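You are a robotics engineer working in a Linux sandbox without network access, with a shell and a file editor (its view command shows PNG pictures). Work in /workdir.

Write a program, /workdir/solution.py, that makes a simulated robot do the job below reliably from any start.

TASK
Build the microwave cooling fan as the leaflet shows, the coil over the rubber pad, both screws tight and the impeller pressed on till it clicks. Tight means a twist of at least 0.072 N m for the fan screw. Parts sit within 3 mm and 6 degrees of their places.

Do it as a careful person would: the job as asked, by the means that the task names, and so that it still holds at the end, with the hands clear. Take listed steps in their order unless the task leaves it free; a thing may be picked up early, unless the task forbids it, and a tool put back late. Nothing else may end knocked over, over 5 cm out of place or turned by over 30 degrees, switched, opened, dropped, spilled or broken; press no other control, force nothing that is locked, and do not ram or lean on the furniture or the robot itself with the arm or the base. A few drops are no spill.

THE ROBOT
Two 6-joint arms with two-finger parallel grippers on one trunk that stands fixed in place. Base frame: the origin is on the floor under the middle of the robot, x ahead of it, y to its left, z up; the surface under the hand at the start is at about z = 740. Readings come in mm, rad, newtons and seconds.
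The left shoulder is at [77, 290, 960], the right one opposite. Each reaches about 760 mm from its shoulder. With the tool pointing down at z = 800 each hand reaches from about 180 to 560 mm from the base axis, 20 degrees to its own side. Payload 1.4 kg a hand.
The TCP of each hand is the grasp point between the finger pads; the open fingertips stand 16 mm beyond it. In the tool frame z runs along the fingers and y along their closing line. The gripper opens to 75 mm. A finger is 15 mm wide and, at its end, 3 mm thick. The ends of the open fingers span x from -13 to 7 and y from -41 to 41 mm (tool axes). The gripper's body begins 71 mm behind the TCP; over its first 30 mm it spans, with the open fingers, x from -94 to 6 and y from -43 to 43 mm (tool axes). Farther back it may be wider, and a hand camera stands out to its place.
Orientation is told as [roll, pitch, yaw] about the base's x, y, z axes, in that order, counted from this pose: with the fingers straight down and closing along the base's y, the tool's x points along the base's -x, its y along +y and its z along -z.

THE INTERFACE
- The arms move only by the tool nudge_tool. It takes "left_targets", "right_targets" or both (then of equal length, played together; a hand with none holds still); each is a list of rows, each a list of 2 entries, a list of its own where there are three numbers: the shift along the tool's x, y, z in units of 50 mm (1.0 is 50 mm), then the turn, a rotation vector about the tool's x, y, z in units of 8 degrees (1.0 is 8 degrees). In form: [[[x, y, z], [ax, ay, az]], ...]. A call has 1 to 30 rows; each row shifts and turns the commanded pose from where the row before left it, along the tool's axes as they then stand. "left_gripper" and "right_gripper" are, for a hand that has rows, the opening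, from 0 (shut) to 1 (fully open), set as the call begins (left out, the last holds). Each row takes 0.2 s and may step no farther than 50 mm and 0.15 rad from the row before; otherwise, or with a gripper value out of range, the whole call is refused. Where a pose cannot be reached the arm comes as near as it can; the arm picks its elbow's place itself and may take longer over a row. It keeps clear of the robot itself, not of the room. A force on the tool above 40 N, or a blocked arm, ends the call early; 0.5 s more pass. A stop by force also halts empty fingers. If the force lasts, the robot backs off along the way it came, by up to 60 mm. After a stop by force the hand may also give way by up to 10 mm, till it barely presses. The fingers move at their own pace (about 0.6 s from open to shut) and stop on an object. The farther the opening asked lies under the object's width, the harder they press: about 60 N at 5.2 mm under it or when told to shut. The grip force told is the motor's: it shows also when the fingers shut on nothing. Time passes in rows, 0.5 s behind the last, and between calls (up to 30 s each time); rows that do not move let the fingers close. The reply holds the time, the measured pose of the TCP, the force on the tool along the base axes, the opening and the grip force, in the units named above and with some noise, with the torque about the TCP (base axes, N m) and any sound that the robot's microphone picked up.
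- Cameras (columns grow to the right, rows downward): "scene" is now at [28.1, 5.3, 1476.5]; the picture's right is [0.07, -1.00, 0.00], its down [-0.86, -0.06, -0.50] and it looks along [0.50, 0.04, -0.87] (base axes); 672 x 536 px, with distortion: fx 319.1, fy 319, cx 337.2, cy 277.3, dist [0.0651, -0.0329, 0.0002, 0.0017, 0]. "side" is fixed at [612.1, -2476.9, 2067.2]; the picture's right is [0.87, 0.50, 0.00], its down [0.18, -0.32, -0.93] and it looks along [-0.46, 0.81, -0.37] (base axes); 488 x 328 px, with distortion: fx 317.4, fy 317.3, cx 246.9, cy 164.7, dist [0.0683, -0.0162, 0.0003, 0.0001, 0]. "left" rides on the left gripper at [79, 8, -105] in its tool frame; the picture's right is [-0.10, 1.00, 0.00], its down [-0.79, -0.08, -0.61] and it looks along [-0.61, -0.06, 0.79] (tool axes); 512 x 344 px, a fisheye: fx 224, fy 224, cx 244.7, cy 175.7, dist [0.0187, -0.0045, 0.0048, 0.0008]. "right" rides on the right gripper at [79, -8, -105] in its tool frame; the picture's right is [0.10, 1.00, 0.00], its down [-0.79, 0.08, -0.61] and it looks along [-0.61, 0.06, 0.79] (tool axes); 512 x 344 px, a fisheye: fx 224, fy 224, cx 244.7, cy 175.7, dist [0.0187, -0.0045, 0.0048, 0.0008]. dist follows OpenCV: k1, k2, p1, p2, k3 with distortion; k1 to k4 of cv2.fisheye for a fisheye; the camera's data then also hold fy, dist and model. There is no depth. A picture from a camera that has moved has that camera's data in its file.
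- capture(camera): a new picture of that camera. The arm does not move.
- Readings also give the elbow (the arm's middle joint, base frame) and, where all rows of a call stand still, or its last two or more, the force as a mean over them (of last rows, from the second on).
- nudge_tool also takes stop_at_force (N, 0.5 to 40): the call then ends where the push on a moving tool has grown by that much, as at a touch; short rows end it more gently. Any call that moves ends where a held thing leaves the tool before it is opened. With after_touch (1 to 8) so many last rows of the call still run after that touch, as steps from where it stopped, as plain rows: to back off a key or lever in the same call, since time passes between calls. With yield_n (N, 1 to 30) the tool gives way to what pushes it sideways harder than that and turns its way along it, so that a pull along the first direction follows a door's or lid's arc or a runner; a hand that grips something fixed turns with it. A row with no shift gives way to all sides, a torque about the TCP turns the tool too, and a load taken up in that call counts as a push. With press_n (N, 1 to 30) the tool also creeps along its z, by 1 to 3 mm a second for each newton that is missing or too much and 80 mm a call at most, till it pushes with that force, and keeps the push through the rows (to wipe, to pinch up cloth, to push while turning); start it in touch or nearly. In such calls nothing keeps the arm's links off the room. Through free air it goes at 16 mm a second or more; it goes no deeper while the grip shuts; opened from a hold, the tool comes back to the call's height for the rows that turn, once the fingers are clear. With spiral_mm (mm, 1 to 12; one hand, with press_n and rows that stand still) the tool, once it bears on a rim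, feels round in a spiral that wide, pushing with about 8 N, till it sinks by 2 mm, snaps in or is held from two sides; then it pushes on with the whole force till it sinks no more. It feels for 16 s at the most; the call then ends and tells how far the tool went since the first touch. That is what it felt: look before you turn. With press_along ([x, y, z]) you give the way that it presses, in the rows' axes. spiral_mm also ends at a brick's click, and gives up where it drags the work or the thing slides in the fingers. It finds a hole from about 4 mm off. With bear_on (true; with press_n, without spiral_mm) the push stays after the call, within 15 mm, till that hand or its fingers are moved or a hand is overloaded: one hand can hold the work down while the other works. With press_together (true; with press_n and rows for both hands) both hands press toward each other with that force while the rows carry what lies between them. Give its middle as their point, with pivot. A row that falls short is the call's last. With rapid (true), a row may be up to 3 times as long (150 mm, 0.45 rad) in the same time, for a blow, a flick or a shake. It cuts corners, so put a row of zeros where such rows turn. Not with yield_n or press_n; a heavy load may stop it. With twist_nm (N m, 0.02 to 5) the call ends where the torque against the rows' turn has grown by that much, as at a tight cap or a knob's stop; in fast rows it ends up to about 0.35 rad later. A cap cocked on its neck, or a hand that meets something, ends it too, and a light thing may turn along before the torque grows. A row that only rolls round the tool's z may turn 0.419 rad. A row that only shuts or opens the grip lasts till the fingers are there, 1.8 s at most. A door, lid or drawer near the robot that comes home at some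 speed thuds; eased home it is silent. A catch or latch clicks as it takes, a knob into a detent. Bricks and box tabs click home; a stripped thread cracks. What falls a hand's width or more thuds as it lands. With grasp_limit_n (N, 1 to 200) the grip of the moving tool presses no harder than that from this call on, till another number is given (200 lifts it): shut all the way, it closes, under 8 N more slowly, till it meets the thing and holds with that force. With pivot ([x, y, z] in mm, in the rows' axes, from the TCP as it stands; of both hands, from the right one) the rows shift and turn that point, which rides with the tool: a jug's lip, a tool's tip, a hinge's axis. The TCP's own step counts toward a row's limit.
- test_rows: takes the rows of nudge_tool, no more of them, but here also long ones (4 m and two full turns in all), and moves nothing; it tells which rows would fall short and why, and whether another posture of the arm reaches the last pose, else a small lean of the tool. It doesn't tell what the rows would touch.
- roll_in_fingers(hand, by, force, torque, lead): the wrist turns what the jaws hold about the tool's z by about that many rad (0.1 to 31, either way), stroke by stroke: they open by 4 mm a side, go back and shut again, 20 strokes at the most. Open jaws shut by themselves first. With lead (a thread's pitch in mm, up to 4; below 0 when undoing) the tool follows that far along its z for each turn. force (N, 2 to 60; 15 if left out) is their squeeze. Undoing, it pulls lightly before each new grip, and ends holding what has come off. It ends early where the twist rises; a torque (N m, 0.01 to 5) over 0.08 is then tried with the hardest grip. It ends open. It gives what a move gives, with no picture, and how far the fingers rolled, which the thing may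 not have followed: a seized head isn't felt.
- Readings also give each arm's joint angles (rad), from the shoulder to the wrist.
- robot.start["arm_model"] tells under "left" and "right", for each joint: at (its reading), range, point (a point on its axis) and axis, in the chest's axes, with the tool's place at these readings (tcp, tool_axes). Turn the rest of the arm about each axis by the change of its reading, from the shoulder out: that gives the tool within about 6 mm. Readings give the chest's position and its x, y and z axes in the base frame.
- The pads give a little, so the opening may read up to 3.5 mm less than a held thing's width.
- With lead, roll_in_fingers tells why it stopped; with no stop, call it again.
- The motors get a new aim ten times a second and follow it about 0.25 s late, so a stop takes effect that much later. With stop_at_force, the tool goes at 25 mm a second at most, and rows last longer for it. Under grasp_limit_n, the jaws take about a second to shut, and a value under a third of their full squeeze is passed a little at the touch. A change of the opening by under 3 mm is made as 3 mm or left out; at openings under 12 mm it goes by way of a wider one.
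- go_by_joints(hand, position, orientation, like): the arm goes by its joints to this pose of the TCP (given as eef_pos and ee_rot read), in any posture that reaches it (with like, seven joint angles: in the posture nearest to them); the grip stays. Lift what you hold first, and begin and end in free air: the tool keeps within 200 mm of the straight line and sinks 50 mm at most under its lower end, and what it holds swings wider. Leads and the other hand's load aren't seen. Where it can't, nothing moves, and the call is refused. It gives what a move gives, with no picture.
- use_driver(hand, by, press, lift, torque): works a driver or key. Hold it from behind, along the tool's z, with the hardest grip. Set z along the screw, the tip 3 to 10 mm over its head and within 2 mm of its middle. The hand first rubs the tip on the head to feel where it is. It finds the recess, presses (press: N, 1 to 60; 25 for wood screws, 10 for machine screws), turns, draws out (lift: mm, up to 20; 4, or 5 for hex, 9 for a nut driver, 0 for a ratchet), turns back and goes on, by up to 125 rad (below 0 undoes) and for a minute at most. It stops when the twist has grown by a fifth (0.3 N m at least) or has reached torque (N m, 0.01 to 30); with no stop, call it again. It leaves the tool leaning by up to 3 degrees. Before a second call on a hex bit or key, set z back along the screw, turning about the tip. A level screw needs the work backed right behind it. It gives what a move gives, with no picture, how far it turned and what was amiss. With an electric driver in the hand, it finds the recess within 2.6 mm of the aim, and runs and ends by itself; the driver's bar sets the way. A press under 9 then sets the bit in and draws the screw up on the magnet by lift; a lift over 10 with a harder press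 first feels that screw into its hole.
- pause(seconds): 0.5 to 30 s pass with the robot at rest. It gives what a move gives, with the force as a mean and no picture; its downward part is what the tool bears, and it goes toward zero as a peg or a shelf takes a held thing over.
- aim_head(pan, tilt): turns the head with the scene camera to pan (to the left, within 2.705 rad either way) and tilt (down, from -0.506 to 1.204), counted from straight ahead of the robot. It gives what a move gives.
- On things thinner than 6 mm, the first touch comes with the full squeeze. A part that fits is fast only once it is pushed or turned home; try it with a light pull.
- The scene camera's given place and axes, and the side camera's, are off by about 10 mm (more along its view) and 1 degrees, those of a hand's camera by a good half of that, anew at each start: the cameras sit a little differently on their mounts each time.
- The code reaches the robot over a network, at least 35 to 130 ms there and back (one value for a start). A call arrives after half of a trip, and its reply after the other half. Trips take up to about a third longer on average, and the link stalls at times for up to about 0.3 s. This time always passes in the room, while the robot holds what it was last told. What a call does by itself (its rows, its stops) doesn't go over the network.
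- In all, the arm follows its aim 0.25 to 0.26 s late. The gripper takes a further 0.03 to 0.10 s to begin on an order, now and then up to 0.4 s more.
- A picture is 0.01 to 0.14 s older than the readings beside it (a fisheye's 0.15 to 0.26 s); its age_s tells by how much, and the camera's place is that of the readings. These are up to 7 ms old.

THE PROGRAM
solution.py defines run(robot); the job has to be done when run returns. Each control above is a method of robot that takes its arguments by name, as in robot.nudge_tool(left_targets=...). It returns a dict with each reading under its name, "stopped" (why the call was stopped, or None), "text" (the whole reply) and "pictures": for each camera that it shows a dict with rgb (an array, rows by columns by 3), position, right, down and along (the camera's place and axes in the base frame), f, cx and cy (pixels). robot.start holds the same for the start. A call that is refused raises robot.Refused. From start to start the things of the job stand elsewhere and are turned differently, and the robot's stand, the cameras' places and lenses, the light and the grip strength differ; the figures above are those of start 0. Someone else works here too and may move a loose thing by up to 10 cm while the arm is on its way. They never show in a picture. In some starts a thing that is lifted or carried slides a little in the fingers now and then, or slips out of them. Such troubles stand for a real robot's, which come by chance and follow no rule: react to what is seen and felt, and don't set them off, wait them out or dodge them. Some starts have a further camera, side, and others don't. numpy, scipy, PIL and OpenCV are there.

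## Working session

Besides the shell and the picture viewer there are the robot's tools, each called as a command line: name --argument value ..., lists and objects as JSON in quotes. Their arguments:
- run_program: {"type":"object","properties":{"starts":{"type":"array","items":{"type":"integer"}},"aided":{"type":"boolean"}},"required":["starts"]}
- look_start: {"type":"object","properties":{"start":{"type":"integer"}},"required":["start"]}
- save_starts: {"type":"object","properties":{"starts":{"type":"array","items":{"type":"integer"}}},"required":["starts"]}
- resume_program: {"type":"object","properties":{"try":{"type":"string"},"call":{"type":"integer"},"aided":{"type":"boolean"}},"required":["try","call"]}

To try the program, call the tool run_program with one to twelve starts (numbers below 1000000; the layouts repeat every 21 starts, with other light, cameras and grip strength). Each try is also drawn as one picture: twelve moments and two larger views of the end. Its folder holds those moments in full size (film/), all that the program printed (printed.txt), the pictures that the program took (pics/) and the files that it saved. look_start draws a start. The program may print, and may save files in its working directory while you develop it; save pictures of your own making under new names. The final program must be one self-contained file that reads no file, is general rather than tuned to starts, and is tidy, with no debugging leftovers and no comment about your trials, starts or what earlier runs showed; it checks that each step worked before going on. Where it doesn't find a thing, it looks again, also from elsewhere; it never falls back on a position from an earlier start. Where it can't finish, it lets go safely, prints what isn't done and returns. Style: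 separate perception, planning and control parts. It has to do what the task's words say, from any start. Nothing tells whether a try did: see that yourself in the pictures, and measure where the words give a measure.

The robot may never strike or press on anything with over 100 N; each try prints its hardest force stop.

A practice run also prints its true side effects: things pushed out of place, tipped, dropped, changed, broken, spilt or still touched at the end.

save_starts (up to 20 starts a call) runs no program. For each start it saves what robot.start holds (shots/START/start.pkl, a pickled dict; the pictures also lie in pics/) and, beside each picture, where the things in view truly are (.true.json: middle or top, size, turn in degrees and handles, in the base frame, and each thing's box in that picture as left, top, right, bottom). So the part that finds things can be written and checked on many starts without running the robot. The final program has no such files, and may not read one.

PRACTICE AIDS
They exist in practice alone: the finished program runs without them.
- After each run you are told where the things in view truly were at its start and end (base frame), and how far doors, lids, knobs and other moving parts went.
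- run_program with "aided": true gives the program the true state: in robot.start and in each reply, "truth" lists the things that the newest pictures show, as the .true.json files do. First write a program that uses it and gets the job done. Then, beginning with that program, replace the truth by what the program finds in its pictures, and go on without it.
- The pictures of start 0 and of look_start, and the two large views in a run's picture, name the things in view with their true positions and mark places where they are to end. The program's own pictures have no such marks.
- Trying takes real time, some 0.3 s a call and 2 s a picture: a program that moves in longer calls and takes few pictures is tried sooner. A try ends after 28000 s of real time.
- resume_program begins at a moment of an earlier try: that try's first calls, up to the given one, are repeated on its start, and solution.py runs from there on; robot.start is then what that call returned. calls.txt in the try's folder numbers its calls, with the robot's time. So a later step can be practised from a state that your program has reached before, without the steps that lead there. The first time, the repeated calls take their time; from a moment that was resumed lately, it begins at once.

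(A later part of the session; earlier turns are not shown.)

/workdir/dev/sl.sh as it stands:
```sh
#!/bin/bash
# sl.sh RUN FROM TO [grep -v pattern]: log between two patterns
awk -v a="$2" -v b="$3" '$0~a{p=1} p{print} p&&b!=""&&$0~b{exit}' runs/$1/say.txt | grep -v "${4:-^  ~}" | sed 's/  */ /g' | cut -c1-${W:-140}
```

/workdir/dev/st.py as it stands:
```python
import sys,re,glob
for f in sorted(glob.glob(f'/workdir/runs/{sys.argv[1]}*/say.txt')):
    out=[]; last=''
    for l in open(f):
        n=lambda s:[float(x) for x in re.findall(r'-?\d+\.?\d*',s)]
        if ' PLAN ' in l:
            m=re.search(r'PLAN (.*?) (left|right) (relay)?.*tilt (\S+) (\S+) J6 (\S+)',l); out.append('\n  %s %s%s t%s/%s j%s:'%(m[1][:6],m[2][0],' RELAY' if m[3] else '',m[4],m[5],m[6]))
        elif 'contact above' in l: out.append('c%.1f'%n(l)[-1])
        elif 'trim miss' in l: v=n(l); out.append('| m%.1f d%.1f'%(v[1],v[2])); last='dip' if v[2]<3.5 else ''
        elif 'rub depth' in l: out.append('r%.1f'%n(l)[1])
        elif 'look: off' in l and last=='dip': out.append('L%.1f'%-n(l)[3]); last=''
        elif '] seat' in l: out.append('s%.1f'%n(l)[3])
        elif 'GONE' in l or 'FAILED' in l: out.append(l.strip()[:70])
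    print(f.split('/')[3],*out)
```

```bash
cd /workdir; python dev/st.py 021; W=170 dev/sl.sh 021_start1 "SWING" "" "wrist\|land\|~.*base\|~.*built" | sed 's/ back / b /; s/ twist / T /' | head -90
```

```text
021_start1 
  blue b r t0.20/0.20 j-1.0: c0.6 | m0.8 d0.9 r4.9 L5.0 s0.2 
  screw l RELAY t0.50/0.50 j-1.7: GONE 
  screw r RELAY t0.00/0.00 j-0.0: GONE 
  screw r RELAY t0.00/0.00 j-0.0: c1.7 
  screw l t0.60/0.78 j1.4: c2.1 | m0.2 d6.6 FAILED the right arm was stopped: stopped in row 9 (right hand): the h
021_start10 
  blue b r t0.30/0.30 j-1.0: c0.7 | m0.3 d4.5 s0.7 
  screw r RELAY t0.30/0.30 j-0.2: GONE FAILED no screw lies within reach
021_start3 
  blue b l t0.30/0.30 j1.2: c0.3 | m0.4 d4.5 | m0.5 d-1.1 r-0.7 L-1.4 | m0.4 d3.4 r3.5 L3.3 | m0.2 d-2.4 r-2.1 L-2.3 | m1.0 d3.8 | m0.7 d-2.8 r-2.6 L-2.8 | m0.5 d-0.5 r3.9 L3.4 FAILED the blue bridge does not go onto the base
021_start4 FAILED there is no free way for the arm
021_start5 
  blue b r t0.10/0.10 j-1.7: FAILED there is no free way for the arm
021_start7 
  blue b r t0.10/0.10 j1.8: c-0.4 | m0.9 d5.1 s0.3 
  screw r RELAY t0.00/0.00 j-1.0: GONE 
  screw r RELAY t0.00/0.00 j-1.0: c-1.4 
  screw r t0.60/0.78 j-1.5: c1.5 | m0.3 d3.7 FAILED the right arm was stopped: stopped in row 4 (right hand): the h
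[192] SWING right [-0.75 0.65] [0. 0. 2.8 2.82 0.85]
 ~ [195] screw q0.60 n44 d [-0.2 0. -6.5] [0 0 0] [-22.6 -2.78 65.53]
 ~ [197] screw q0.44 n45 d [ 0.1 -0.1 1. ] [0 0 0] [-22.34 -2.55 66.51]
 [199] t454 b -1.5 -2.0 8.9 end -0.2 -1.4 8.8 aim 6.8 held 7.6 38N low 4.8 T 0.156 free 0.128 (z75 y-27 t0)
 [201] t460 b 0.9 0.0 8.1 end 2.6 -1.7 7.8 aim 6.8 held 7.8 40N low 3.7 T 0.213 free 0.121 (z75 y-109 t0)
 [203] t465 b 0.9 -0.2 7.6 end 2.1 -1.7 7.3 aim 6.8 held 7.8 38N low 3.3 T 0.119 free 0.126 (z75 y168 t0)
 [205] t471 b -0.3 -1.7 7.2 end 0.4 -1.7 6.8 aim 6.8 held 7.8 40N low 2.8 T 0.110 free 0.082 (z75 y86 t0)
 [207] t477 b -0.4 -0.9 7.2 end 0.4 -1.6 6.7 aim 6.8 held 8.1 14N low 2.6 T 0.172 free 0.109 (z74 y9 t0)
 touched 0.43667549730162136
 ~ [211] screw q0.44 n45 d [-0. 0.1 -2.3] [0 0 0] [-22.59 -2.75 64.25]
 [213] t487 b -1.5 -2.4 4.0 end -1.7 -0.8 4.5 aim 6.8 held 8.1 11N low 0.5 T 0.091 free 0.152 (z74 y-73 t0)
 [215] t493 b 0.7 0.2 4.8 end 1.6 -1.2 5.4 aim 6.8 held 8.4 11N low 1.3 T 0.170 free 0.148 (z74 y-151 t0)
 [217] t499 b -0.1 -0.3 5.2 end 1.0 -1.2 5.4 aim 6.8 held 8.4 9N low 1.4 T 0.169 free 0.132 (z74 y132 t0)
 [219] t505 b 0.6 -0.3 5.5 end 1.0 -1.4 5.7 aim 6.8 held 8.4 9N low 1.6 T 0.160 free 0.114 (z74 y55 t0)
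 [221] t510 b 0.2 -0.3 5.7 end 1.5 -1.3 6.2 aim 6.8 held 8.4 10N low 2.1 T 0.109 free 0.121 (z74 y-21 t0)
 [223] t516 b 0.2 -0.1 6.0 end 1.7 -1.5 6.4 aim 6.8 held 8.4 9N low 2.3 T 0.135 free 0.109 (z73 y-98 t0)
 touched 0.6111251124724504
 ~ [227] screw q0.40 n45 d [ 0.1 -0.1 -0.7] [0 0 0] [-22.4 -2.61 63.56]
 [229] t527 b -3.1 -2.0 4.0 end -1.8 -0.6 4.6 aim 6.8 held 8.4 9N low 0.6 T 0.198 free 0.179 (z73 y-173 t0)
 [231] t532 b 0.7 0.2 4.9 end 0.8 -1.1 5.2 aim 6.8 held 8.4 9N low 1.1 T 0.181 free 0.118 (z73 y108 t0)
 [233] t538 b -1.0 -0.2 5.2 end -0.3 -0.9 5.8 aim 6.8 held 8.4 10N low 1.7 T 0.156 free 0.143 (z73 y29 t0)
 [235] t544 b -0.7 -0.0 5.9 end 0.4 -1.2 6.3 aim 6.8 held 8.4 10N low 2.3 T 0.171 free 0.114 (z73 y-50 t0)
 [237] t550 b -1.1 -1.2 5.8 end -1.0 -0.9 6.5 aim 6.8 held 8.1 8N low 2.4 T 0.151 free 0.122 (z73 y-121 t0)
 [239] t555 b -0.5 -1.4 6.6 end -0.8 -1.0 6.9 aim 6.8 held 7.8 10N low 2.8 T 0.143 free 0.125 (z72 y160 t0)
 touched 0.5021691594052982
 ~ [243] screw q0.56 n29 d [ 0.1 -0.1 -1.5] [0 0 0] [-22.41 -2.64 62.75]
 [245] t566 b -3.3 -2.3 4.1 end -2.1 -1.0 4.7 aim 6.8 held 7.8 38N low 0.6 T 0.189 free 0.138 (z72 y77 t0)
 [247] t572 b -1.9 -1.0 4.7 end 0.2 -1.9 4.6 aim 6.8 held 7.8 39N low 0.5 T 0.207 free 0.102 (z72 y-3 t0)
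 [249] t577 b -0.1 -1.6 5.0 end 0.3 -1.8 5.1 aim 6.8 held 8.1 14N low 1.0 T 0.127 free 0.088 (z72 y-82 t0)
 [251] t583 b -2.4 -2.7 5.1 end -2.1 -1.2 5.6 aim 6.8 held 8.1 9N low 1.6 T 0.135 free 0.140 (z72 y-158 t0)
 [253] t589 b -0.6 -1.5 5.8 end -0.2 -1.3 6.0 aim 6.8 held 8.1 12N low 1.9 T 0.135 free 0.105 (z71 y118 t0)
 [255] t594 b -1.3 -1.3 5.9 end -0.6 -1.5 6.0 aim 6.8 held 7.8 11N low 1.9 T 0.118 free 0.126 (z71 y37 t0)
 touched 0.6243245377094127
 ~ [259] screw q0.46 n29 d [ 0. -0.1 -0.8] [0 0 0] [-22.44 -2.67 61.95]
 [261] t605 b -1.9 -1.0 4.5 end -0.4 -1.3 4.7 aim 7.5 held 7.8 37N low 0.6 T 0.155 free 0.153 (z71 y-44 t0)
 [263] t611 b -1.9 -1.3 4.8 end -1.1 -0.9 5.1 aim 7.5 held 8.1 5N low 1.0 T 0.125 free 0.169 (z71 y-115 t0)
 [265] t616 b -2.6 -2.2 4.7 end -2.2 -0.5 5.1 aim 6.8 held 7.8 9N low 1.0 T 0.126 free 0.142 (z71 y166 t0)
 [267] t622 b -2.9 -1.1 5.2 end -1.4 -0.6 5.1 aim 6.8 held 8.1 13N low 1.0 T 0.093 free 0.139 (z71 y85 t0)
 >> [269] nudge_tool stopped in row 9 (right hand): the held thing left the tool; the commanded pose is now the measured one
FAILED the right arm was stopped: stopped in row 9 (right hand): the held thing left the tool; the commanded pose is now the measured one
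 truth: base [462.0, -37.0, 776.0] -91.0 0 bridge(0 -2 74 y0 t0) screw(-23 -2 71 y156 t0)
CHECKPOINT end call 269 t 627.1 cpu 54
```

```bash
cd /workdir && cat runs/021_start1/printed.txt | cut -c1-300 | head; W=170 dev/sl.sh 021_start1 "PLAN screw" "SWING" "wrist\|land\|~.*base\|~.*built\|truth" | head -60;  W=170 dev/sl.sh 021_start7 "PLAN screw" "" "wrist\|land\|~.*base\|~.*built" | sed 's/ back / b /; s/ twist / T /'
```

```text
[96] PLAN screw left relay cost 2.6 [227.05 100. 743.58] tilt 0.50 0.50 J6 -1.7 grip 8.6
 ~ [99] resight screw q-0.24 n0 d [9.2 7.2 0. ] [ 0 0 344]
 ~ [99] resight screw q0.00 n0 d [13.6 11.8 0. ] [ 0 0 -135]
 GONE
[124] PLAN screw right relay cost 2.9 [ 560.18 -337.16 743.58] tilt 0.00 0.00 J6 -0.0 grip 8.6
 ~ [126] resight screw q-1.12 n0 d [-0.4 1.8 0. ] [ 0 0 45]
 ~ [126] resight screw q-1.12 n0 d [-0.4 1.8 0. ] [ 0 0 45]
 GONE
[152] PLAN screw right relay cost 2.6 [ 429.23 -183.55 743.58] tilt 0.00 0.00 J6 -0.0 grip 8.6
 ~ [155] resight screw q0.58 n0 d [ 0.2 -0.3 0. ] [ 0 0 90]
 ~ [157] resight screw q0.60 n0 d [0. 0.2 0. ] [0 0 0]
 [160] contact above 1.7
 ~ [160] resight screw q0.69 n0 d [-0.4 1.2 0. ] [ 0 0 45]
 [160] in hand error [ 1.27 -0.13 0.02]
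 [161] closed 7.8 58.2 N [10.64 0.17 15.37]
 [162] lifted 7.6 57.5 N (z29 y49 t79)
 ~ [163] settled screw q0.40 n0 d [2.1 1. 0. ] [ 60 -1 -146] lean [0.15 0.05 0. ]
 ~ [165] held screw q0.47 n53 d [-0.1 -0.1 -0.3] [ 0 1 -1] [10.33 2.39 15.02]
[169] PLAN screw left cost 1.2 [261.56 54.24 743.58] tilt 0.60 0.78 J6 1.4 grip 8.6
 ~ [172] resight screw q0.53 n0 d [ 1.8 -1.5 0. ] [0 0 0]
 ~ [174] resight screw q0.37 n0 d [-0.2 0.6 0. ] [ 0 0 -45]
 [176] contact above 2.1
 ~ [176] resight screw q0.82 n0 d [-2. -1.5 0. ] [0 0 0]
 [176] in hand error [0.72 1.48 0.71]
 [177] closed 7.8 58.0 N [10.33 0. 25.18]
 [178] lifted 7.8 57.9 N (z28 y152 t80)
 ~ [179] settled screw q0.26 n0 d [ 0.5 1.2 -1. ] [ 33 -38 -49] lean [ 0.05 -0.05 0. ]
 ~ [181] held screw q0.62 n46 d [-0.3 -0.1 -0.3] [ 2 -3 -1] [ 8.6 0.65 25.05]
 [181] look: off entry [-2.26 -1.65 42.75] turn [-19. -7. -4.] open 7.8 (z125 y58 t3)
 ~ [183] held screw q0.41 n46 d [ 0.2 -0. 0.2] [0 1 0] [ 8.76 0.64 25.2 ]
 [183] look: off entry [ 2.25 -2.39 5.13] turn [25. 8. 0.] open 7.8 (z87 y58 t3)
 [186] trim miss 0.18 dip depth 6.6 [-0.7 -0.38 -6.7 ]
 ~ [187] held screw q0.25 n47 d [0.4 0.1 0.5] [0 2 0] [ 9.18 0.69 25.66]
 [187] look: off entry [-1.03 0.09 -7.5 ] turn [ 36. 28. -25.] open 7.8 (z75 y57 t0)
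 ~ [188] held screw q0.23 n47 d [ 0.3 -0. 0.3] [0 0 0] [ 9.46 0.67 25.97]
 [188] look: off entry [-1.06 0.09 -8.06] turn [ 36. 24. -25.] open 7.8 (z75 y57 t0)
CHECKPOINT 11 call 192 t 433.7 cpu 50
[192] SWING right [-0.75 0.65] [0. 0. 2.8 2.82 0.85]
[95] PLAN screw right relay cost 2.2 [ 371.3 -340. 743.58] tilt 0.00 0.00 J6 -1.0 grip 8.6
 ~ [97] resight screw q-0.83 n0 d [ 4.9 -18.6 0. ] [ 0 0 3052]
 ~ [97] resight screw q-0.00 n0 d [40.8 4.1 0. ] [ 0 0 -3007]
 GONE
[101] PLAN screw right relay cost 2.2 [ 456.81 -249.44 743.58] tilt 0.00 0.00 J6 -1.0 grip 8.6
 ~ [103] resight screw q0.60 n0 d [-0.3 4.2 0. ] [ 0 0 -172]
 ~ [105] resight screw q0.38 n0 d [1. 0.8 0. ] [0 0 0]
 [109] contact above -1.4
 ~ [109] resight screw q0.65 n0 d [ 0.2 -1. 0. ] [0 0 0]
 [109] in hand error [-0.93 0.08 0.37]
 [110] closed 7.8 49.7 N [14.1 -0.01 15.47]
 [111] lifted 7.8 50.4 N (z29 y-129 t75)
 ~ [112] settled screw q0.59 n0 d [-0.6 -4.2 -4.9] [-127 -220 246] lean [-0.25 -0.25 -0. ]
 ~ [114] held screw q0.45 n56 d [0. 0. 0.1] [ 0 -7 0] [13.41 -4.14 20.52]
[118] PLAN screw right cost 1.2 [291.35 -95.47 743.58] tilt 0.60 0.78 J6 -1.5 grip 8.6
 ~ [120] resight screw q0.60 n0 d [ 1.6 -3.1 0. ] [ 0 0 135]
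 ~ [122] resight screw q0.45 n0 d [-0.4 -0.8 0. ] [ 0 0 -105]
 [125] contact above 1.5
 ~ [125] resight screw q0.54 n0 d [-0.5 0.5 0. ] [0 0 0]
 [125] in hand error [0.08 0. 0.61]
 [126] closed 8.2 49.8 N [ 9.79 0.01 24.97]
 [127] lifted 8.0 50.5 N (z29 y-25 t76)
 ~ [128] settled screw q0.44 n0 d [-4.1 -2.8 -0.8] [ 19 65 -297] lean [ 0.3 -0.05 -0. ]
 ~ [130] held screw q0.62 n47 d [0.3 0.1 0.1] [-2 9 1] [10.19 5. 26.26]
 [130] look: off entry [-5.84 3.14 39.59] turn [ 3. 12. -11.] open 8.0 (z123 y-64 t5)
 ~ [132] held screw q0.44 n47 d [-0.1 -0. -0.1] [ 1 1 -1] [10.13 4.96 26.19]
 [132] look: off entry [ 2.63 -0.57 5.51] turn [-12. 4. 7.] open 8.0 (z89 y-63 t5)
 [135] trim miss 0.32 dip depth 3.7 [ 0.31 0.8 -3.81]
 ~ [136] held screw q0.44 n48 d [0.5 0. 0.5] [0 0 0] [10.59 4.97 26.69]
 [136] look: off entry [-0.19 0.09 -4.28] turn [ 2. 21. 11.] open 8.0 (z80 y-63 t4)
 ~ [137] held screw q0.46 n48 d [ 0. -0. 0.] [0 0 0] [10.6 4.96 26.69]
 [137] look: off entry [-0.28 0.03 -4.39] turn [ 2. 22. 12.] open 8.0 (z80 y-63 t4)
 truth: base [488.0, -106.0, 776.0] 95.0 0 bridge(1 -2 74 y-1 t0) screw(-22 -3 75 y-158 t0)
CHECKPOINT 11 call 141 t 274.7 cpu 42
[141] SWING right [0.65 1.95] [-0.06 0.08 2.91 3.46 1.05]
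 ~ [143] screw q0.53 n31 d [-0.1 -0.2 -6.1] [0 0 0] [-22.67 -2.58 65.9 ]
 ~ [145] screw q0.45 n44 d [-0.1 -0.2 0.4] [0 0 0] [-22.68 -2.6 66.28]
 [147] t289 b 2.3 0.7 10.3 end -1.9 -3.7 8.7 aim 6.8 held 8.3 11N low 5.0 T 0.157 free 0.090 (z75 y-133 t0)
 [149] t295 b 2.0 0.1 9.3 end -1.6 -3.9 7.7 aim 6.8 held 8.3 8N low 3.9 T 0.137 free 0.085 (z75 y160 t0)
 [151] t301 b 0.3 -1.6 6.0 end -1.7 -2.6 4.8 aim 6.8 held 8.5 8N low 1.1 T 0.139 free 0.096 (z75 y91 t0)
 [153] t306 b 0.1 -1.6 6.0 end -1.6 -2.4 5.3 aim 6.8 held 7.8 36N low 1.5 T 0.120 free 0.103 (z75 y17 t0)
 [155] t312 b 1.2 -1.1 6.6 end -1.4 -3.2 6.1 aim 6.8 held 7.8 33N low 2.3 T 0.101 free 0.114 (z75 y-57 t0)
 touched 1.2913481706460743
 ~ [159] screw q0.59 n44 d [-0.1 -0.1 0.4] [0 0 0] [-22.59 -2.57 66.67]
 [161] t322 b 2.4 1.2 6.3 end -1.6 -2.4 6.0 aim 6.8 held 7.8 33N low 2.3 T 0.119 free 0.091 (z74 y-132 t0)
 [163] t327 b 0.4 0.1 6.8 end -1.3 -1.5 6.5 aim 6.8 held 7.8 33N low 2.8 T 0.131 free 0.074 (z74 y156 t0)
 [165] t333 b 1.2 -0.2 7.3 end -1.9 -2.6 7.2 aim 6.8 held 7.8 33N low 3.4 T 0.092 free 0.137 (z74 y81 t0)
 [167] t338 b 2.8 0.2 7.8 end -1.9 -3.2 7.6 aim 6.8 held 7.8 32N low 3.9 T 0.116 free 0.088 (z74 y9 t0)
 [169] t344 b 3.7 0.7 8.8 end -1.9 -3.7 8.2 aim 6.8 held 7.7 34N low 4.4 T 0.110 free 0.099 (z74 y-64 t0)
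 >> [171] nudge_tool stopped in row 4 (right hand): the held thing left the tool; the commanded pose is now the measured one
FAILED the right arm was stopped: stopped in row 4 (right hand): the held thing left the tool; the commanded pose is now the measured one
 truth: base [488.0, -106.0, 776.0] 95.0 0 bridge(1 -2 74 y1 t0) screw(-22 -3 74 y-160 t0)
CHECKPOINT end call 171 t 347.8 cpu 43
```

```bash
cd /workdir && wc -l src/*.py && cat build.sh && cat src/00_head.py src/10_kin.py
```

```text
   143 src/00_head.py
    98 src/10_kin.py
   131 src/20_shapes.py
    68 src/22_hand.py
   204 src/24_parts.py
   251 src/30_picture.py
   130 src/35_map.py
   104 src/40_calib.py
   281 src/45_bench.py
   283 src/50_plan.py
    68 src/55_swing.py
   297 src/60_arm.py
   112 src/70_scout.py
   195 src/80_handle.py
    80 src/85_screw.py
    38 src/90_job.py
  2483 total
#!/bin/bash
# build.sh [dev files...]: concatenates the sources
rm -rf claims; mkdir claims
cat src/*.py "$@" > solution.py; python -c "import solution"
"""Builds the microwave cooling fan from the parts scattered on the bench.

Lengths are in mm and angles in rad. A pose is a 4x4 matrix.
"""
import itertools
from dataclasses import astuple, dataclass, field, replace
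from functools import cached_property, lru_cache

import cv2
import numpy as np
from scipy.optimize import least_squares
from scipy.spatial import ConvexHull
from scipy.spatial.transform import Rotation

cv2.setNumThreads(1)

TABLE_Z = 740.0
SIDES = ("left", "right")
UP = np.array([0.0, 0.0, 1.0])
HEADINGS = np.arange(24) * np.pi / 12


class Failed(Exception):
    """A step did not work; the message says what was seen or felt."""


# ======================================================================
# Geometry
# ======================================================================

def pose(rotation=None, position=None):
    out = np.eye(4)
    if rotation is not None:
        out[:3, :3] = rotation
    if position is not None:
        out[:3, 3] = position
    return out


def shift(x, y, z):
    return pose(position=(x, y, z))


def moved(frame, step):
    """The frame shifted by a step given in the axes of its parent."""
    return pose(position=step) @ frame


def inverse(frame):
    return np.linalg.inv(frame)


def apply(frame, points):
    """Points given in a frame, or in each of several frames, in the parent's axes."""
    points = np.asarray(points, float)
    origin = frame[..., None, :3, 3] if frame.ndim > 2 and points.ndim > 1 else frame[..., :3, 3]
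    return points @ frame[..., :3, :3].swapaxes(-1, -2) + origin


def rotation(vector):
    return cv2.Rodrigues(np.asarray(vector, float))[0]


def rotation_vector(matrix):
    return Rotation.from_matrix(matrix).as_rotvec()


def from_twist(twist):
    return pose(rotation(twist[3:]), twist[:3])


def to_twist(frame):
    return np.r_[frame[:3, 3], rotation_vector(frame[:3, :3])]


def turn(axis, angle):
    """Poses turned about the x, y or z axis (0, 1, 2), one for each angle."""
    angle = np.asarray(angle, float)
    i, j = (axis + 1) % 3, (axis + 2) % 3
    out = np.tile(np.eye(4), angle.shape + (1, 1))
    out[..., i, i] = out[..., j, j] = np.cos(angle)
    out[..., j, i] = np.sin(angle)
    out[..., i, j] = -np.sin(angle)
    return out


def planar(x, y, yaw=0.0, z=TABLE_Z):
    return shift(x, y, z) @ turn(2, yaw)


def heading(frame):
    return np.arctan2(frame[1, 0], frame[0, 0])


def lean(frame):
    return np.arccos(np.clip(frame[2, 2], -1, 1))


def unit(vectors):
    return vectors / np.maximum(norm(vectors)[..., None], 1e-12)


def norm(vectors):
    return np.linalg.norm(vectors, axis=-1)


def wrap(angle, period=2 * np.pi):
    return (angle + period / 2) % period - period / 2


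def blend(start, end, share):
    turned = rotation_vector(start[:3, :3].T @ end[:3, :3])
    return pose(start[:3, :3] @ rotation(turned * share),
                start[:3, 3] + share * (end[:3, 3] - start[:3, 3]))


def along_ray(frame, eye, rise):
    """The frame moved along the line of sight from the eye, so that it rises by this much."""
    way = frame[:3, 3] - eye
    return moved(frame, way * rise / way[2])


def spread(shifts, turns, about=np.eye(4)):
    """The covariance of a twist, from standard deviations along and about the axes of a frame in the thing."""
    axes, point = about[:3, :3], about[:3, 3]
    carry = np.block([[axes, np.cross(point, axes.T).T], [np.zeros((3, 3)), axes]])
    return carry @ np.diag(np.r_[np.broadcast_to(shifts, 3), np.broadcast_to(turns, 3)] ** 2) @ carry.T


def lattice(spacing, *extents):
    """All points of a grid that reaches this far either way along each axis."""
    axes = [np.arange(-(e // spacing), e // spacing + 1) * spacing for e in extents]
    return np.stack(np.meshgrid(*axes, indexing="ij"), -1).reshape(-1, len(extents)).astype(float)


TOOL_DOWN = pose(np.diag([-1.0, 1.0, -1.0]))


def tool_pose(position, yaw=0.0, pitch=0.0):
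    """A tool pointing down. Yaw 0 has the camera on the -x side; a negative pitch lowers it."""
    return shift(*position) @ turn(2, yaw) @ turn(1, pitch) @ TOOL_DOWN


# ======================================================================
# Kinematics
# ======================================================================

class Kinematics:
    """One arm. The left arm's angles are mirrored so that both arms share the formulas."""

    SHOULDER = 20.0
    UPPER = 264.0
    FORE = np.array([245.0, 60.0])
    WRIST = 74.0
    HAND = np.array([44.0, 0.0, 166.3])
    REAL_JOINTS = [0, 1, 3, 4, 5, 6]

    def __init__(self, side, start):
        self.sign = np.array([-1, 1, 1, 1, -1, -1] if side == "left" else [1] * 6)
        self.root = np.array([60.0, 300.0 if side == "left" else -300.0, 960.0])
        limits = np.array(start["arm_model"][side]["range"])[self.REAL_JOINTS]
        self.mirror_at = np.array([0, 0, 0, 0, np.pi if side == "left" else 0, 0])
        self.limits = np.sort(self.own_angles(limits.T).T, axis=1)

    def own_angles(self, angles):
        return self.mirror_at + self.sign * angles

    def frames(self, q):
        """The frame after each joint, and the tool's."""
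        q = np.moveaxis(np.asarray(q, float), -1, 0)
        right_angle = np.pi / 2
        out = [shift(*self.root) @ turn(2, q[0])]
        out.append(out[-1] @ shift(self.SHOULDER, 0, 0) @ turn(1, q[1]))
        out.append(out[-1] @ shift(0, 0, self.UPPER) @ turn(1, q[2] - right_angle))
        out.append(out[-1] @ shift(self.FORE[0], 0, self.FORE[1]) @ turn(1, q[3] - right_angle))
        out.append(out[-1] @ shift(0, 0, -self.WRIST) @ turn(0, right_angle - q[4]))
        out.append(out[-1] @ turn(2, -q[5]))
        out.append(out[-1] @ TOOL_DOWN @ shift(*self.HAND))
        return out

    def forward(self, q):
        return self.frames(q)[-1]

    def jacobian(self, q, point=None):
        """How a point of the hand (rows 0 to 2) and the hand's turn (3 to 5) follow each joint."""
        frames = self.frames(q)
        point = frames[-1][..., :3, 3] if point is None else point
        axes = np.stack([sign * frame[..., :3, column] for frame, column, sign
                         in zip(frames, (2, 1, 1, 1, 0, 2), (1, 1, 1, 1, -1, -1))], -2)
        arms = np.stack([point - frame[..., :3, 3] for frame in frames[:6]], -2)
        return np.swapaxes(np.concatenate([np.cross(axes, arms), axes], -1), -1, -2)

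    def solve(self, tools):
        """The joint angles for tool poses, and how far (rad) each stays inside the limits."""
        axes = tools[..., :3, :3]
        wrist = tools[..., :3, 3] - axes @ self.HAND - self.root
        swing = np.arctan2(wrist[..., 1], wrist[..., 0])
        local = turn(2, -swing)[..., :3, :3] @ axes @ TOOL_DOWN[:3, :3]
        pitch = np.arctan2(local[..., 0, 2], local[..., 2, 2])
        sideways = np.arcsin(np.clip(-local[..., 1, 2], -1, 1))
        roll = np.arctan2(local[..., 1, 0], local[..., 1, 1])
        out = np.hypot(wrist[..., 0], wrist[..., 1]) - self.SHOULDER + self.WRIST * np.sin(pitch)
        up = wrist[..., 2] + self.WRIST * np.cos(pitch)
        fore = norm(self.FORE)
        cosine = (out ** 2 + up ** 2 - self.UPPER ** 2 - fore ** 2) / (2 * self.UPPER * fore)
        bend = np.arccos(np.clip(cosine, -1, 1))
        shoulder = np.arctan2(out, up) - np.arctan2(fore * np.sin(bend), self.UPPER + fore * np.cos(bend))
        elbow = bend + np.arctan2(self.FORE[1], self.FORE[0])
        q = np.stack([swing, shoulder, elbow, pitch - shoulder - elbow + np.pi,
                      np.pi / 2 - sideways, -roll], -1)
        return q, np.where(cosine < 1, self.margin(q), 1 - cosine)

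    def bend(self, q):
        """How far the elbow is from being straight."""
        return q[..., 2] - np.arctan2(self.FORE[1], self.FORE[0])

    def margin(self, q):
        """How far the joints stay inside their limits, and the elbow from being straight."""
        return np.minimum(np.minimum(q - self.limits[:, 0], self.limits[:, 1] - q).min(-1), self.bend(q) / 3)

    def refine(self, q, tool):
        """Joint angles that agree best with both the angle readings and the finer pose reading."""
        here = self.forward(q)
        error = np.r_[tool[:3, 3] - here[:3, 3], rotation_vector(tool[:3, :3] @ here[:3, :3].T)]
        jacobian = self.jacobian(q)
        noise = np.diag([0.1] * 3 + [0.0007] * 3) ** 2 / 0.001 ** 2
        return q + jacobian.T @ np.linalg.solve(jacobian @ jacobian.T + noise, error)

    def gravity_torques(self, q):
        """Rough torque (N m) of the arm's weight on each joint."""
        frames = self.frames(q)
        at = [frame[..., :3, 3] for frame in frames]
        hand = (frames[6] @ np.array([-35.0, 0.0, -80.0, 1.0]))[..., :3]
        masses = ((1.47, (at[1] + at[2]) / 2, 2), (0.98, (at[2] + at[3]) / 2, 3),
                  (0.47, at[4], 4), (1.1, 0.35 * at[4] + 0.65 * hand, 6))
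        torques = 0.0
        for mass, point, joints in masses:
            torques = torques - 9.81e-3 * mass * self.jacobian(q, point)[..., 2, :] * (np.arange(6) < joints)
        return torques
```

```bash
cd /workdir && cat src/20_shapes.py src/22_hand.py src/24_parts.py
```

```text
# ======================================================================
# Shapes
# ======================================================================

class Shape:
    """A rigid thing as a camera or a finger meets it: sampled edges and solid pieces."""

    def __init__(self, spacing=2.0):
        self.spacing = spacing
        self.points = np.empty((0, 3))
        self.tangents = np.empty((0, 3))
        self.blocks = []
        self.cylinders = []
        self.hulls = []

    def _add_edge(self, points, tangents):
        self.points = np.vstack([self.points, points])
        self.tangents = np.vstack([self.tangents, np.broadcast_to(tangents, points.shape)])

    def line(self, *corners):
        corners = np.array(corners, float)
        for start, end in zip(corners, corners[1:]):
            self._add_edge(between(start, end, self.spacing), unit(end - start))
        return self

    def circle(self, x, y, z, radius, arc=(0, 2 * np.pi)):
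        angles = between(*np.array(arc)[:, None], min(self.spacing / radius, 0.5))[:, 0]
        across = np.c_[np.cos(angles), np.sin(angles), 0 * angles]
        self._add_edge(radius * across + (x, y, z), np.cross(UP, across))
        return self

    def rectangle(self, xs, ys, z, rounding=0.0):
        (x0, x1), (y0, y1), r = xs, ys, rounding
        for y in ys:
            self.line((x0 + r, y, z), (x1 - r, y, z))
        for x in xs:
            self.line((x, y0 + r, z), (x, y1 - r, z))
        return self

    def block(self, corners):
        """A convex solid without edges of its own."""
        self.blocks.append(np.unique(ConvexHull(corners).equations.round(6), axis=0))
        self.hulls.append(np.array(corners, float))
        return self

    def box(self, xs, ys, zs, rounding=0.0):
        self.block(list(itertools.product(xs, ys, zs)))
        self.rectangle(xs, ys, zs[0], rounding).rectangle(xs, ys, zs[1], rounding)
        if not rounding:
            for x, y in itertools.product(xs, ys):
                self.line((x, y, zs[0]), (x, y, zs[1]))
        return self

    def cylinder(self, x, y, zs, radius, hole=0.0):
        self.cylinders.append((x, y, *zs, radius))
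        self.hulls.append(np.array([(x + radius * np.cos(a), y + radius * np.sin(a), z) for a in np.arange(12) * np.pi / 6 for z in zs]))
        self.circle(x, y, zs[0], radius).circle(x, y, zs[1], radius)
        return self.circle(x, y, zs[1], hole) if hole else self

    def edges(self, eye):
        """Points and tangents of all edges, with the cylinders' outlines as seen from the eye."""
        points = [self.points]
        for x, y, low, high, radius in self.cylinders:
            toward = eye[:2] - (x, y)
            spread = np.arccos(radius / max(norm(toward), 1.01 * radius))
            for angle in np.arctan2(toward[1], toward[0]) + np.array([-spread, spread]):
                side = (x + radius * np.cos(angle), y + radius * np.sin(angle))
                points.append(between(np.r_[side, low], np.r_[side, high], self.spacing))
        points = np.vstack(points)
        return points, np.vstack([self.tangents, np.tile(UP, (len(points) - len(self.points), 1))])

    def hides(self, eye, points, grown=-0.15):
        """Which points a solid hides from the eye."""
        ways = eye - points
        ways[np.abs(ways) < 1e-9] = 1e-9
        hidden = np.zeros(len(points), bool)
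        for planes in self.blocks:
            rate = ways @ planes[:, :3].T + 1e-12
            cross = (grown - planes[:, 3] - points @ planes[:, :3].T) / rate
            hidden |= np.where(rate < 0, cross, 0).max(1, initial=0) < np.where(rate > 0, cross, 1).min(1, initial=1)
        flat = (ways[:, :2] ** 2).sum(1)
        for x, y, low, high, radius in self.cylinders:
            offsets = points[:, :2] - (x, y)
            middle = -(offsets * ways[:, :2]).sum(1) / flat
            half = np.sqrt(np.maximum(middle ** 2 - ((offsets ** 2).sum(1) - (radius + grown) ** 2) / flat, 0))
            ends = np.sort((np.array([low - grown, high + grown]) - points[:, 2:]) / ways[:, 2:], axis=1)
            hidden |= (np.maximum(np.maximum(middle - half, ends[:, 0]), 0)
                       < np.minimum(np.minimum(middle + half, ends[:, 1]), 1))
        return hidden

    def distance(self, points):
        """A lower bound of each point's distance from the solids; below zero inside them."""
        out = np.full(points.shape[:-1], np.inf)
        for planes in self.blocks:
            out = np.minimum(out, (points @ planes[:, :3].T + planes[:, 3]).max(-1))
        for x, y, low, high, radius in self.cylinders:
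            along = np.maximum(low - points[..., 2], points[..., 2] - high)
            out = np.minimum(out, np.maximum(np.hypot(points[..., 0] - x, points[..., 1] - y) - radius, along))
        return out

    @cached_property
    def ball(self):
        """The middle and the radius of a ball that holds the shape."""
        middle = (self.points.min(0) + self.points.max(0)) / 2
        return middle, norm(self.points - middle).max()

    @cached_property
    def skin(self):
        """Points all over the solids' surfaces."""
        low, high = self.points.min(0), self.points.max(0)
        grid = lattice(1.25, *(high - low) / 2 + 1) + (low + high) / 2
        return grid[np.abs(self.distance(grid) + 0.3) < 0.7]

    @cached_property
    def facets(self):
        """Points and normals on the cylinders, one for each square mm."""
        out = []
        for x, y, low, high, radius in self.cylinders:
            for angle in np.linspace(0, 2 * np.pi, round(2 * np.pi * radius), endpoint=False):
                u, v = np.cos(angle), np.sin(angle)
                out += [(x + radius * u, y + radius * v, z, u, v, 0) for z in np.arange(low + 0.5, high)]
            out += [(x + u, y + v, z, 0, 0, way) for u, v in lattice(1, radius, radius)
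                    if np.hypot(u, v) < radius for z, way in ((low, -1), (high, 1))]
        return np.hsplit(np.array(out), 2)


def between(start, end, spacing):
    count = max(1, int(round(norm(end - start) / spacing)))
    return start + (np.arange(count)[:, None] + 0.5) / count * (end - start)


class Hand:
    """The gripper in the tool's frame."""

    TIP = 16.0
    FRONT = 6.5
    BACK = -4.2
    SKIN = 1.0
    PAD = np.array([0.0, 0.0, 12.0])
    FULL_OPENING = 75.0
    # Up the finger: z, its thickness, the x of its back edge and how far its inner face recedes.
    PROFILE = np.array([[TIP, 2.65, BACK, 0.0], [4.0, 4.75, -15.5, 0.0], [-12.0, 7.55, -30.0, 0.9],
                        [-29.0, 14.6, -45.2, 1.9], [-50.0, 23.2, -64.0, 3.0], [-58.0, 24.5, -72.0, 3.0]])
    CASING = [((-94, 7), (-45, 45), (-101, -70)), ((-78, -10), (-34, 34), (-235, -101)), ((-76, 7), (-45, 45), (-70, -57)),
              ((55, 102), (-31, 31), (-142, -90)), ((-10, 75), (-22, 22), (-150, -122))]

    @classmethod
    def finger(cls, opening, side, levels):
        """Corners of one finger, four at each of the chosen levels of the profile."""
        return np.array([[(x, side * (opening / 2 + y), z) for x, y in
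                          ((cls.FRONT, gap), (cls.FRONT, thick), (back, thick), (back, gap))]
                         for z, thick, back, gap in cls.PROFILE[levels]])

    @classmethod
    @lru_cache(maxsize=64)
    def shape(cls, opening):
        shape = Shape()
        for side in (-1, 1):
            corners = cls.finger(opening, side, slice(None))
            shape.block(corners[:3].reshape(-1, 3)).block(corners[2:].reshape(-1, 3))
            shape.line(corners[0, 0], *corners[:5, 1])
            if opening > 30:
                shape.line(corners[0, 0], *corners[:4, 3])
        wide = max(45, opening / 2 + 25)
        shape.block(list(itertools.product((-94, 7), (-wide, wide), (-72, -57))))
        shape.block(list(itertools.product((-12, 7), (-opening / 2 - 1, opening / 2 + 1), (-57, -45))))
        for extent in cls.CASING[:2]:
            shape.block(list(itertools.product(*extent)))
        return shape

    @classmethod
    @lru_cache(maxsize=64)
    def finger_points(cls, opening):
        """Points all over the fingers, densest at their ends."""
        points = []
        for side in (-1, 1):
            corners = cls.finger(opening, side, slice(None))
            for z in np.r_[16:-12:-4, -12:-60:-7.5]:
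                ring = np.apply_along_axis(lambda c: np.interp(-z, -cls.PROFILE[:, 0], c), 0, corners)
                spacing = 4 + (cls.TIP - z) / 14
                points += [ring, *(between(a, b, spacing) for a, b in zip(ring, np.roll(ring, 1, 0)))]
        return np.vstack(points)

    @classmethod
    @lru_cache(maxsize=1)
    def casing_points(cls):
        points = []
        for extent in cls.CASING:
            grid = np.meshgrid(*(np.linspace(a, b, 2 + int((b - a) / 16)) for a, b in extent), indexing="ij")
            grid = np.stack(grid, -1).reshape(-1, 3)
            points.append(grid[(grid[..., None] == extent).any((1, 2))])
        return np.vstack(points)

    @classmethod
    def lowest(cls, tools, opening):
        """The height of the lowest corner of the fingertips."""
        corners = np.vstack([cls.finger(opening, side, [0])[0] for side in (-1, 1)]) + (0, 0, cls.SKIN)
        return apply(tools, corners)[..., 2].min(-1)

POST_X = 22.5
MOTOR_Y = -2.7
POST_TOP = 72.0
PLATE_TOP = 12.0
SHANK = 13.0
SCREW_HEAD = 4.6


def base_shape():
    shape = Shape(spacing=4.0).block(list(itertools.product((-69.2, 69.2), (-56.8, 56.8), (0, PLATE_TOP))))
    shape.rectangle((-69.2, 69.2), (-56.8, 56.8), PLATE_TOP, rounding=3)
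    shape.rectangle((-35.3, 35.3), (-50.9, -38.6), PLATE_TOP)
    shape.box((-11.7, 11.7), (24.7, 40.0), (PLATE_TOP, 33.3))
    for x in (-POST_X, POST_X):
        shape.cylinder(x, MOTOR_Y, (PLATE_TOP, POST_TOP), 3.95, hole=1.9)
    return shape


def ring_shape(radius, hole):
    return Shape(1.5).cylinder(0, 0, (0.5, 9.75), radius, hole)


def bridge_shape(hole):
    shape = Shape().block(list(itertools.product((-29.5, 29.5), (-9, 9), (0, 8))))
    for z in (0, 8):
        shape.rectangle((-30.5, 30.5), (-9, 9), z, rounding=5.2)
        for quarter, (x, y) in enumerate(((1, 1), (-1, 1), (-1, -1), (1, -1))):
            shape.circle(25.3 * x, 3.8 * y, z, 5.2, arc=(quarter * np.pi / 2, (quarter + 1) * np.pi / 2))
    return shape.circle(-POST_X, 0, 8, hole).circle(POST_X, 0, 8, hole)


def rotor_shape():
    shape = Shape().circle(0, 0, 81.5, 2.2)
    for zs, radius in (((0, 13), 3), ((13, 21), 6.3), ((21, 41), 13.4), ((41, 48.5), 6.25), ((48.5, 80.6), 3.05)):
        shape.cylinder(0, 0, zs, radius)
    return shape


def stator_shape():
    shape = Shape(2.5).box((-29.5, 29.5), (-20.5, 18.3), (0, 20), rounding=1).circle(0, 0, 20, 14.6)
    for side in (-1, 1):
        shape.circle(side * POST_X, 0, 20, 4.4)
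        shape.box(sorted((side * 19.2, side * 29.5)), (18.3, 42.3), (2, 18))
        shape.box(sorted((side * 16.8, side * 19.2)), (19.3, 48.8), (-4.8, 24.8))
        shape.line((side * 6.3, 25, 24.3), (side * 6.3, 42, 24.3))
    return shape.block(list(itertools.product((-16.8, 16.8), (21.3, 46.8), (-3, 24))))


def screw_shape():
    return Shape(1.2).cylinder(0, 0, (0, SHANK), 2.2).cylinder(0, 0, (SHANK, SHANK + SCREW_HEAD), 4.3)


def impeller_shape():
    shape = Shape(3.0).cylinder(0, 0, (0, 26), 11.3)
    radii, angles, heights = np.array([(11.3, -0.61, 3.3), (29.4, -0.51, 3.3), (48.1, -0.40, 3.3), (52.2, -0.16, 6.6),
                                       (52.2, 0.21, 11.8), (48.4, 0.45, 15.1), (29.4, 0.40, 15.1), (11.3, 0.35, 15.1)]).T
    for blade in np.arange(5) * 0.4 * np.pi:
        outline = np.c_[radii * np.cos(angles + blade), radii * np.sin(angles + blade), heights]
        shape.line(*outline).block(np.vstack([outline - 1.5 * UP, outline - 2.0 * UP]))
    return shape


@dataclass(frozen=True)
class Grip:
    """Where the pads meet a part. The closing line is its x or y axis (0, 1), or any way across a round part.

    To merely bring the part nearer, the line may be askew by the swivel: the part turns as the fingers shut.
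    """

    point: tuple
    width: float
    axis: int = None
    cost: float = 0.0
    swivel: float = 0.0


@dataclass(frozen=True)
class Colour:
    """Ranges of brightness, redness and blueness, counted from the bare table's."""

    brightness: tuple = (-9, 9)
    redness: tuple = (-9, 9)
    blueness: tuple = (-9, 9)


BARE = Colour((-0.45, 0.3), (-0.05, 0.06), (-0.07, 0.055))
STEEL = Colour((-0.5, 9), (-0.18, 0), (0.12, 0.32))
IRON = Colour((-1.4, 0), (-0.18, 0.02), (0.08, 0.35))
GREY = Colour((-1.6, 9), (-0.16, 0.04), (0.04, 0.3))
CREAM = Colour((0.1, 9), (-0.16, 0), (0.05, 0.19))
BLACK = Colour((-9, -0.95), (-0.2, 0.15), (-0.1, 0.4))
BLUE = Colour(blueness=(0.33, 9))
RED = Colour(redness=(0.33, 9), blueness=(-0.15, 9))
WOOD = Colour((-0.8, 0.4), (0.08, 0.3), (-0.45, -0.1))
YELLOW = Colour(blueness=(-9, -0.3))


@dataclass(frozen=True)
class Patch:
    """A part's colour as seen from above, at which height it shows, and over which range of the part's y."""

    colour: Colour
    height: float
    ys: tuple = (-99, 99)


@dataclass(eq=False)
class Part:
    """A kind of part. Its origin is the middle of its underside, where it meets its guide."""

    name: str
    shape: Shape
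    patches: tuple
    grips: tuple = ()
    period: float = 0.0
    mass: float = 0.01
    soft: bool = False
    rest: np.ndarray = field(default_factory=lambda: np.eye(4))

    @property
    def keyed(self):
        """Whether it has to be turned the right way to fit."""
        return self.period >= np.pi


BRIDGE_GRIPS = (Grip((0, 0, 4), 18, axis=1, swivel=0.6), Grip((0, 0, 4), 61, axis=0, cost=0.5))
RING_GRIPS = (Grip((0, 0, 5), 14),)

BASE = Part("base", base_shape(), (Patch(STEEL, PLATE_TOP),), period=2 * np.pi)
GROMMET = Part("grommet", ring_shape(8.9, 4.4), (Patch(BLACK, 6),), (Grip((0, 0, 5), 18),), soft=True)
SPACER = Part("spacer", ring_shape(6.8, 4.55), (Patch(YELLOW, 6),), RING_GRIPS)
COLLAR = Part("collar", ring_shape(6.9, 3.5), (Patch(RED, 6),), RING_GRIPS)
FLAT_BRIDGE = Part("flat bridge", bridge_shape(4.5).circle(0, 0, 8, 5.6).circle(0, 0, 8, 3.4), (Patch(STEEL, 7),),
                   BRIDGE_GRIPS, np.pi, 0.03)
BLUE_BRIDGE = Part("blue bridge", bridge_shape(2.9).cylinder(0, 0, (8, 12), 7.8, hole=3.2), (Patch(BLUE, 7),),
                   BRIDGE_GRIPS, np.pi, 0.03)
ROTOR = Part("rotor", rotor_shape(), (Patch(GREY, 28), Patch(GREY, 37)), (Grip((0, 0, 60), 6),), mass=0.08)
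STATOR = Part("stator", stator_shape(), (Patch(IRON, 20, (-21, 18)), Patch(YELLOW, 27, (23, 45))),
              (Grip((0, 7, 11), 59, axis=0), Grip((0, 13.2, 11), 67.3, axis=1, cost=2.0)), 2 * np.pi, 0.3,
              rest=shift(0, 0, 2.8) @ turn(0, 0.135))
SCREW = Part("screw", screw_shape(), (Patch(GREY, 4),), (Grip((0, 0, 15.3), 8.6, swivel=1.5),),
             rest=shift(0, 0, 3.6) @ turn(1, 1.38) @ shift(0, 0, -9))
IMPELLER = Part("impeller", impeller_shape(), (Patch(CREAM, 10),), (Grip((0, 0, 23), 22.6),), 0.4 * np.pi, 0.03)


@dataclass(frozen=True)
class Slot:
    """A part's place: what guides it in, its x on the base, its height where it meets the guide and when home."""

    part: Part
    guide: Part
    x: float
    entry: float
    seat: float

    @property
    def frame(self):
        return shift(self.x, MOTOR_Y, self.seat)


def on_both_posts(part, guide, entry, seat):
    return [Slot(part, guide, x, entry, seat) for x in (-POST_X, POST_X)]


SHAFT_TOP = 98.5
BRIDGE_TOP = 76.0
LEAFLET = [
    *on_both_posts(GROMMET, BASE, POST_TOP, 12),
    Slot(FLAT_BRIDGE, BASE, 0, POST_TOP, 22),
    *on_both_posts(SPACER, BASE, POST_TOP, 30),
    Slot(ROTOR, FLAT_BRIDGE, 0, 30, 17),
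    Slot(STATOR, BASE, 0, POST_TOP, 39),
    *on_both_posts(SPACER, BASE, POST_TOP, 58),
    Slot(BLUE_BRIDGE, ROTOR, 0, SHAFT_TOP, 68),
    *on_both_posts(SCREW, BLUE_BRIDGE, BRIDGE_TOP, POST_TOP),
    Slot(COLLAR, ROTOR, 0, SHAFT_TOP, 80),
    Slot(IMPELLER, ROTOR, 0, SHAFT_TOP, 90),
]


@dataclass(eq=False)
class Thing:
    """One part, where it is thought to be."""

    part: Part
    frame: np.ndarray

    @property
    def middle(self):
        return apply(self.frame, self.part.shape.ball[0])

    @property
    def radius(self):
        return self.part.shape.ball[1]

    @property
    def upright(self):
        """A frame in the thing, at its middle, with the axes of the room."""
        return pose(self.frame[:3, :3].T, self.part.shape.ball[0])

    def swung(self, angles):
        """Twists of the thing about the vertical through its middle."""
        return self.upright @ turn(2, angles) @ inverse(self.upright)
```

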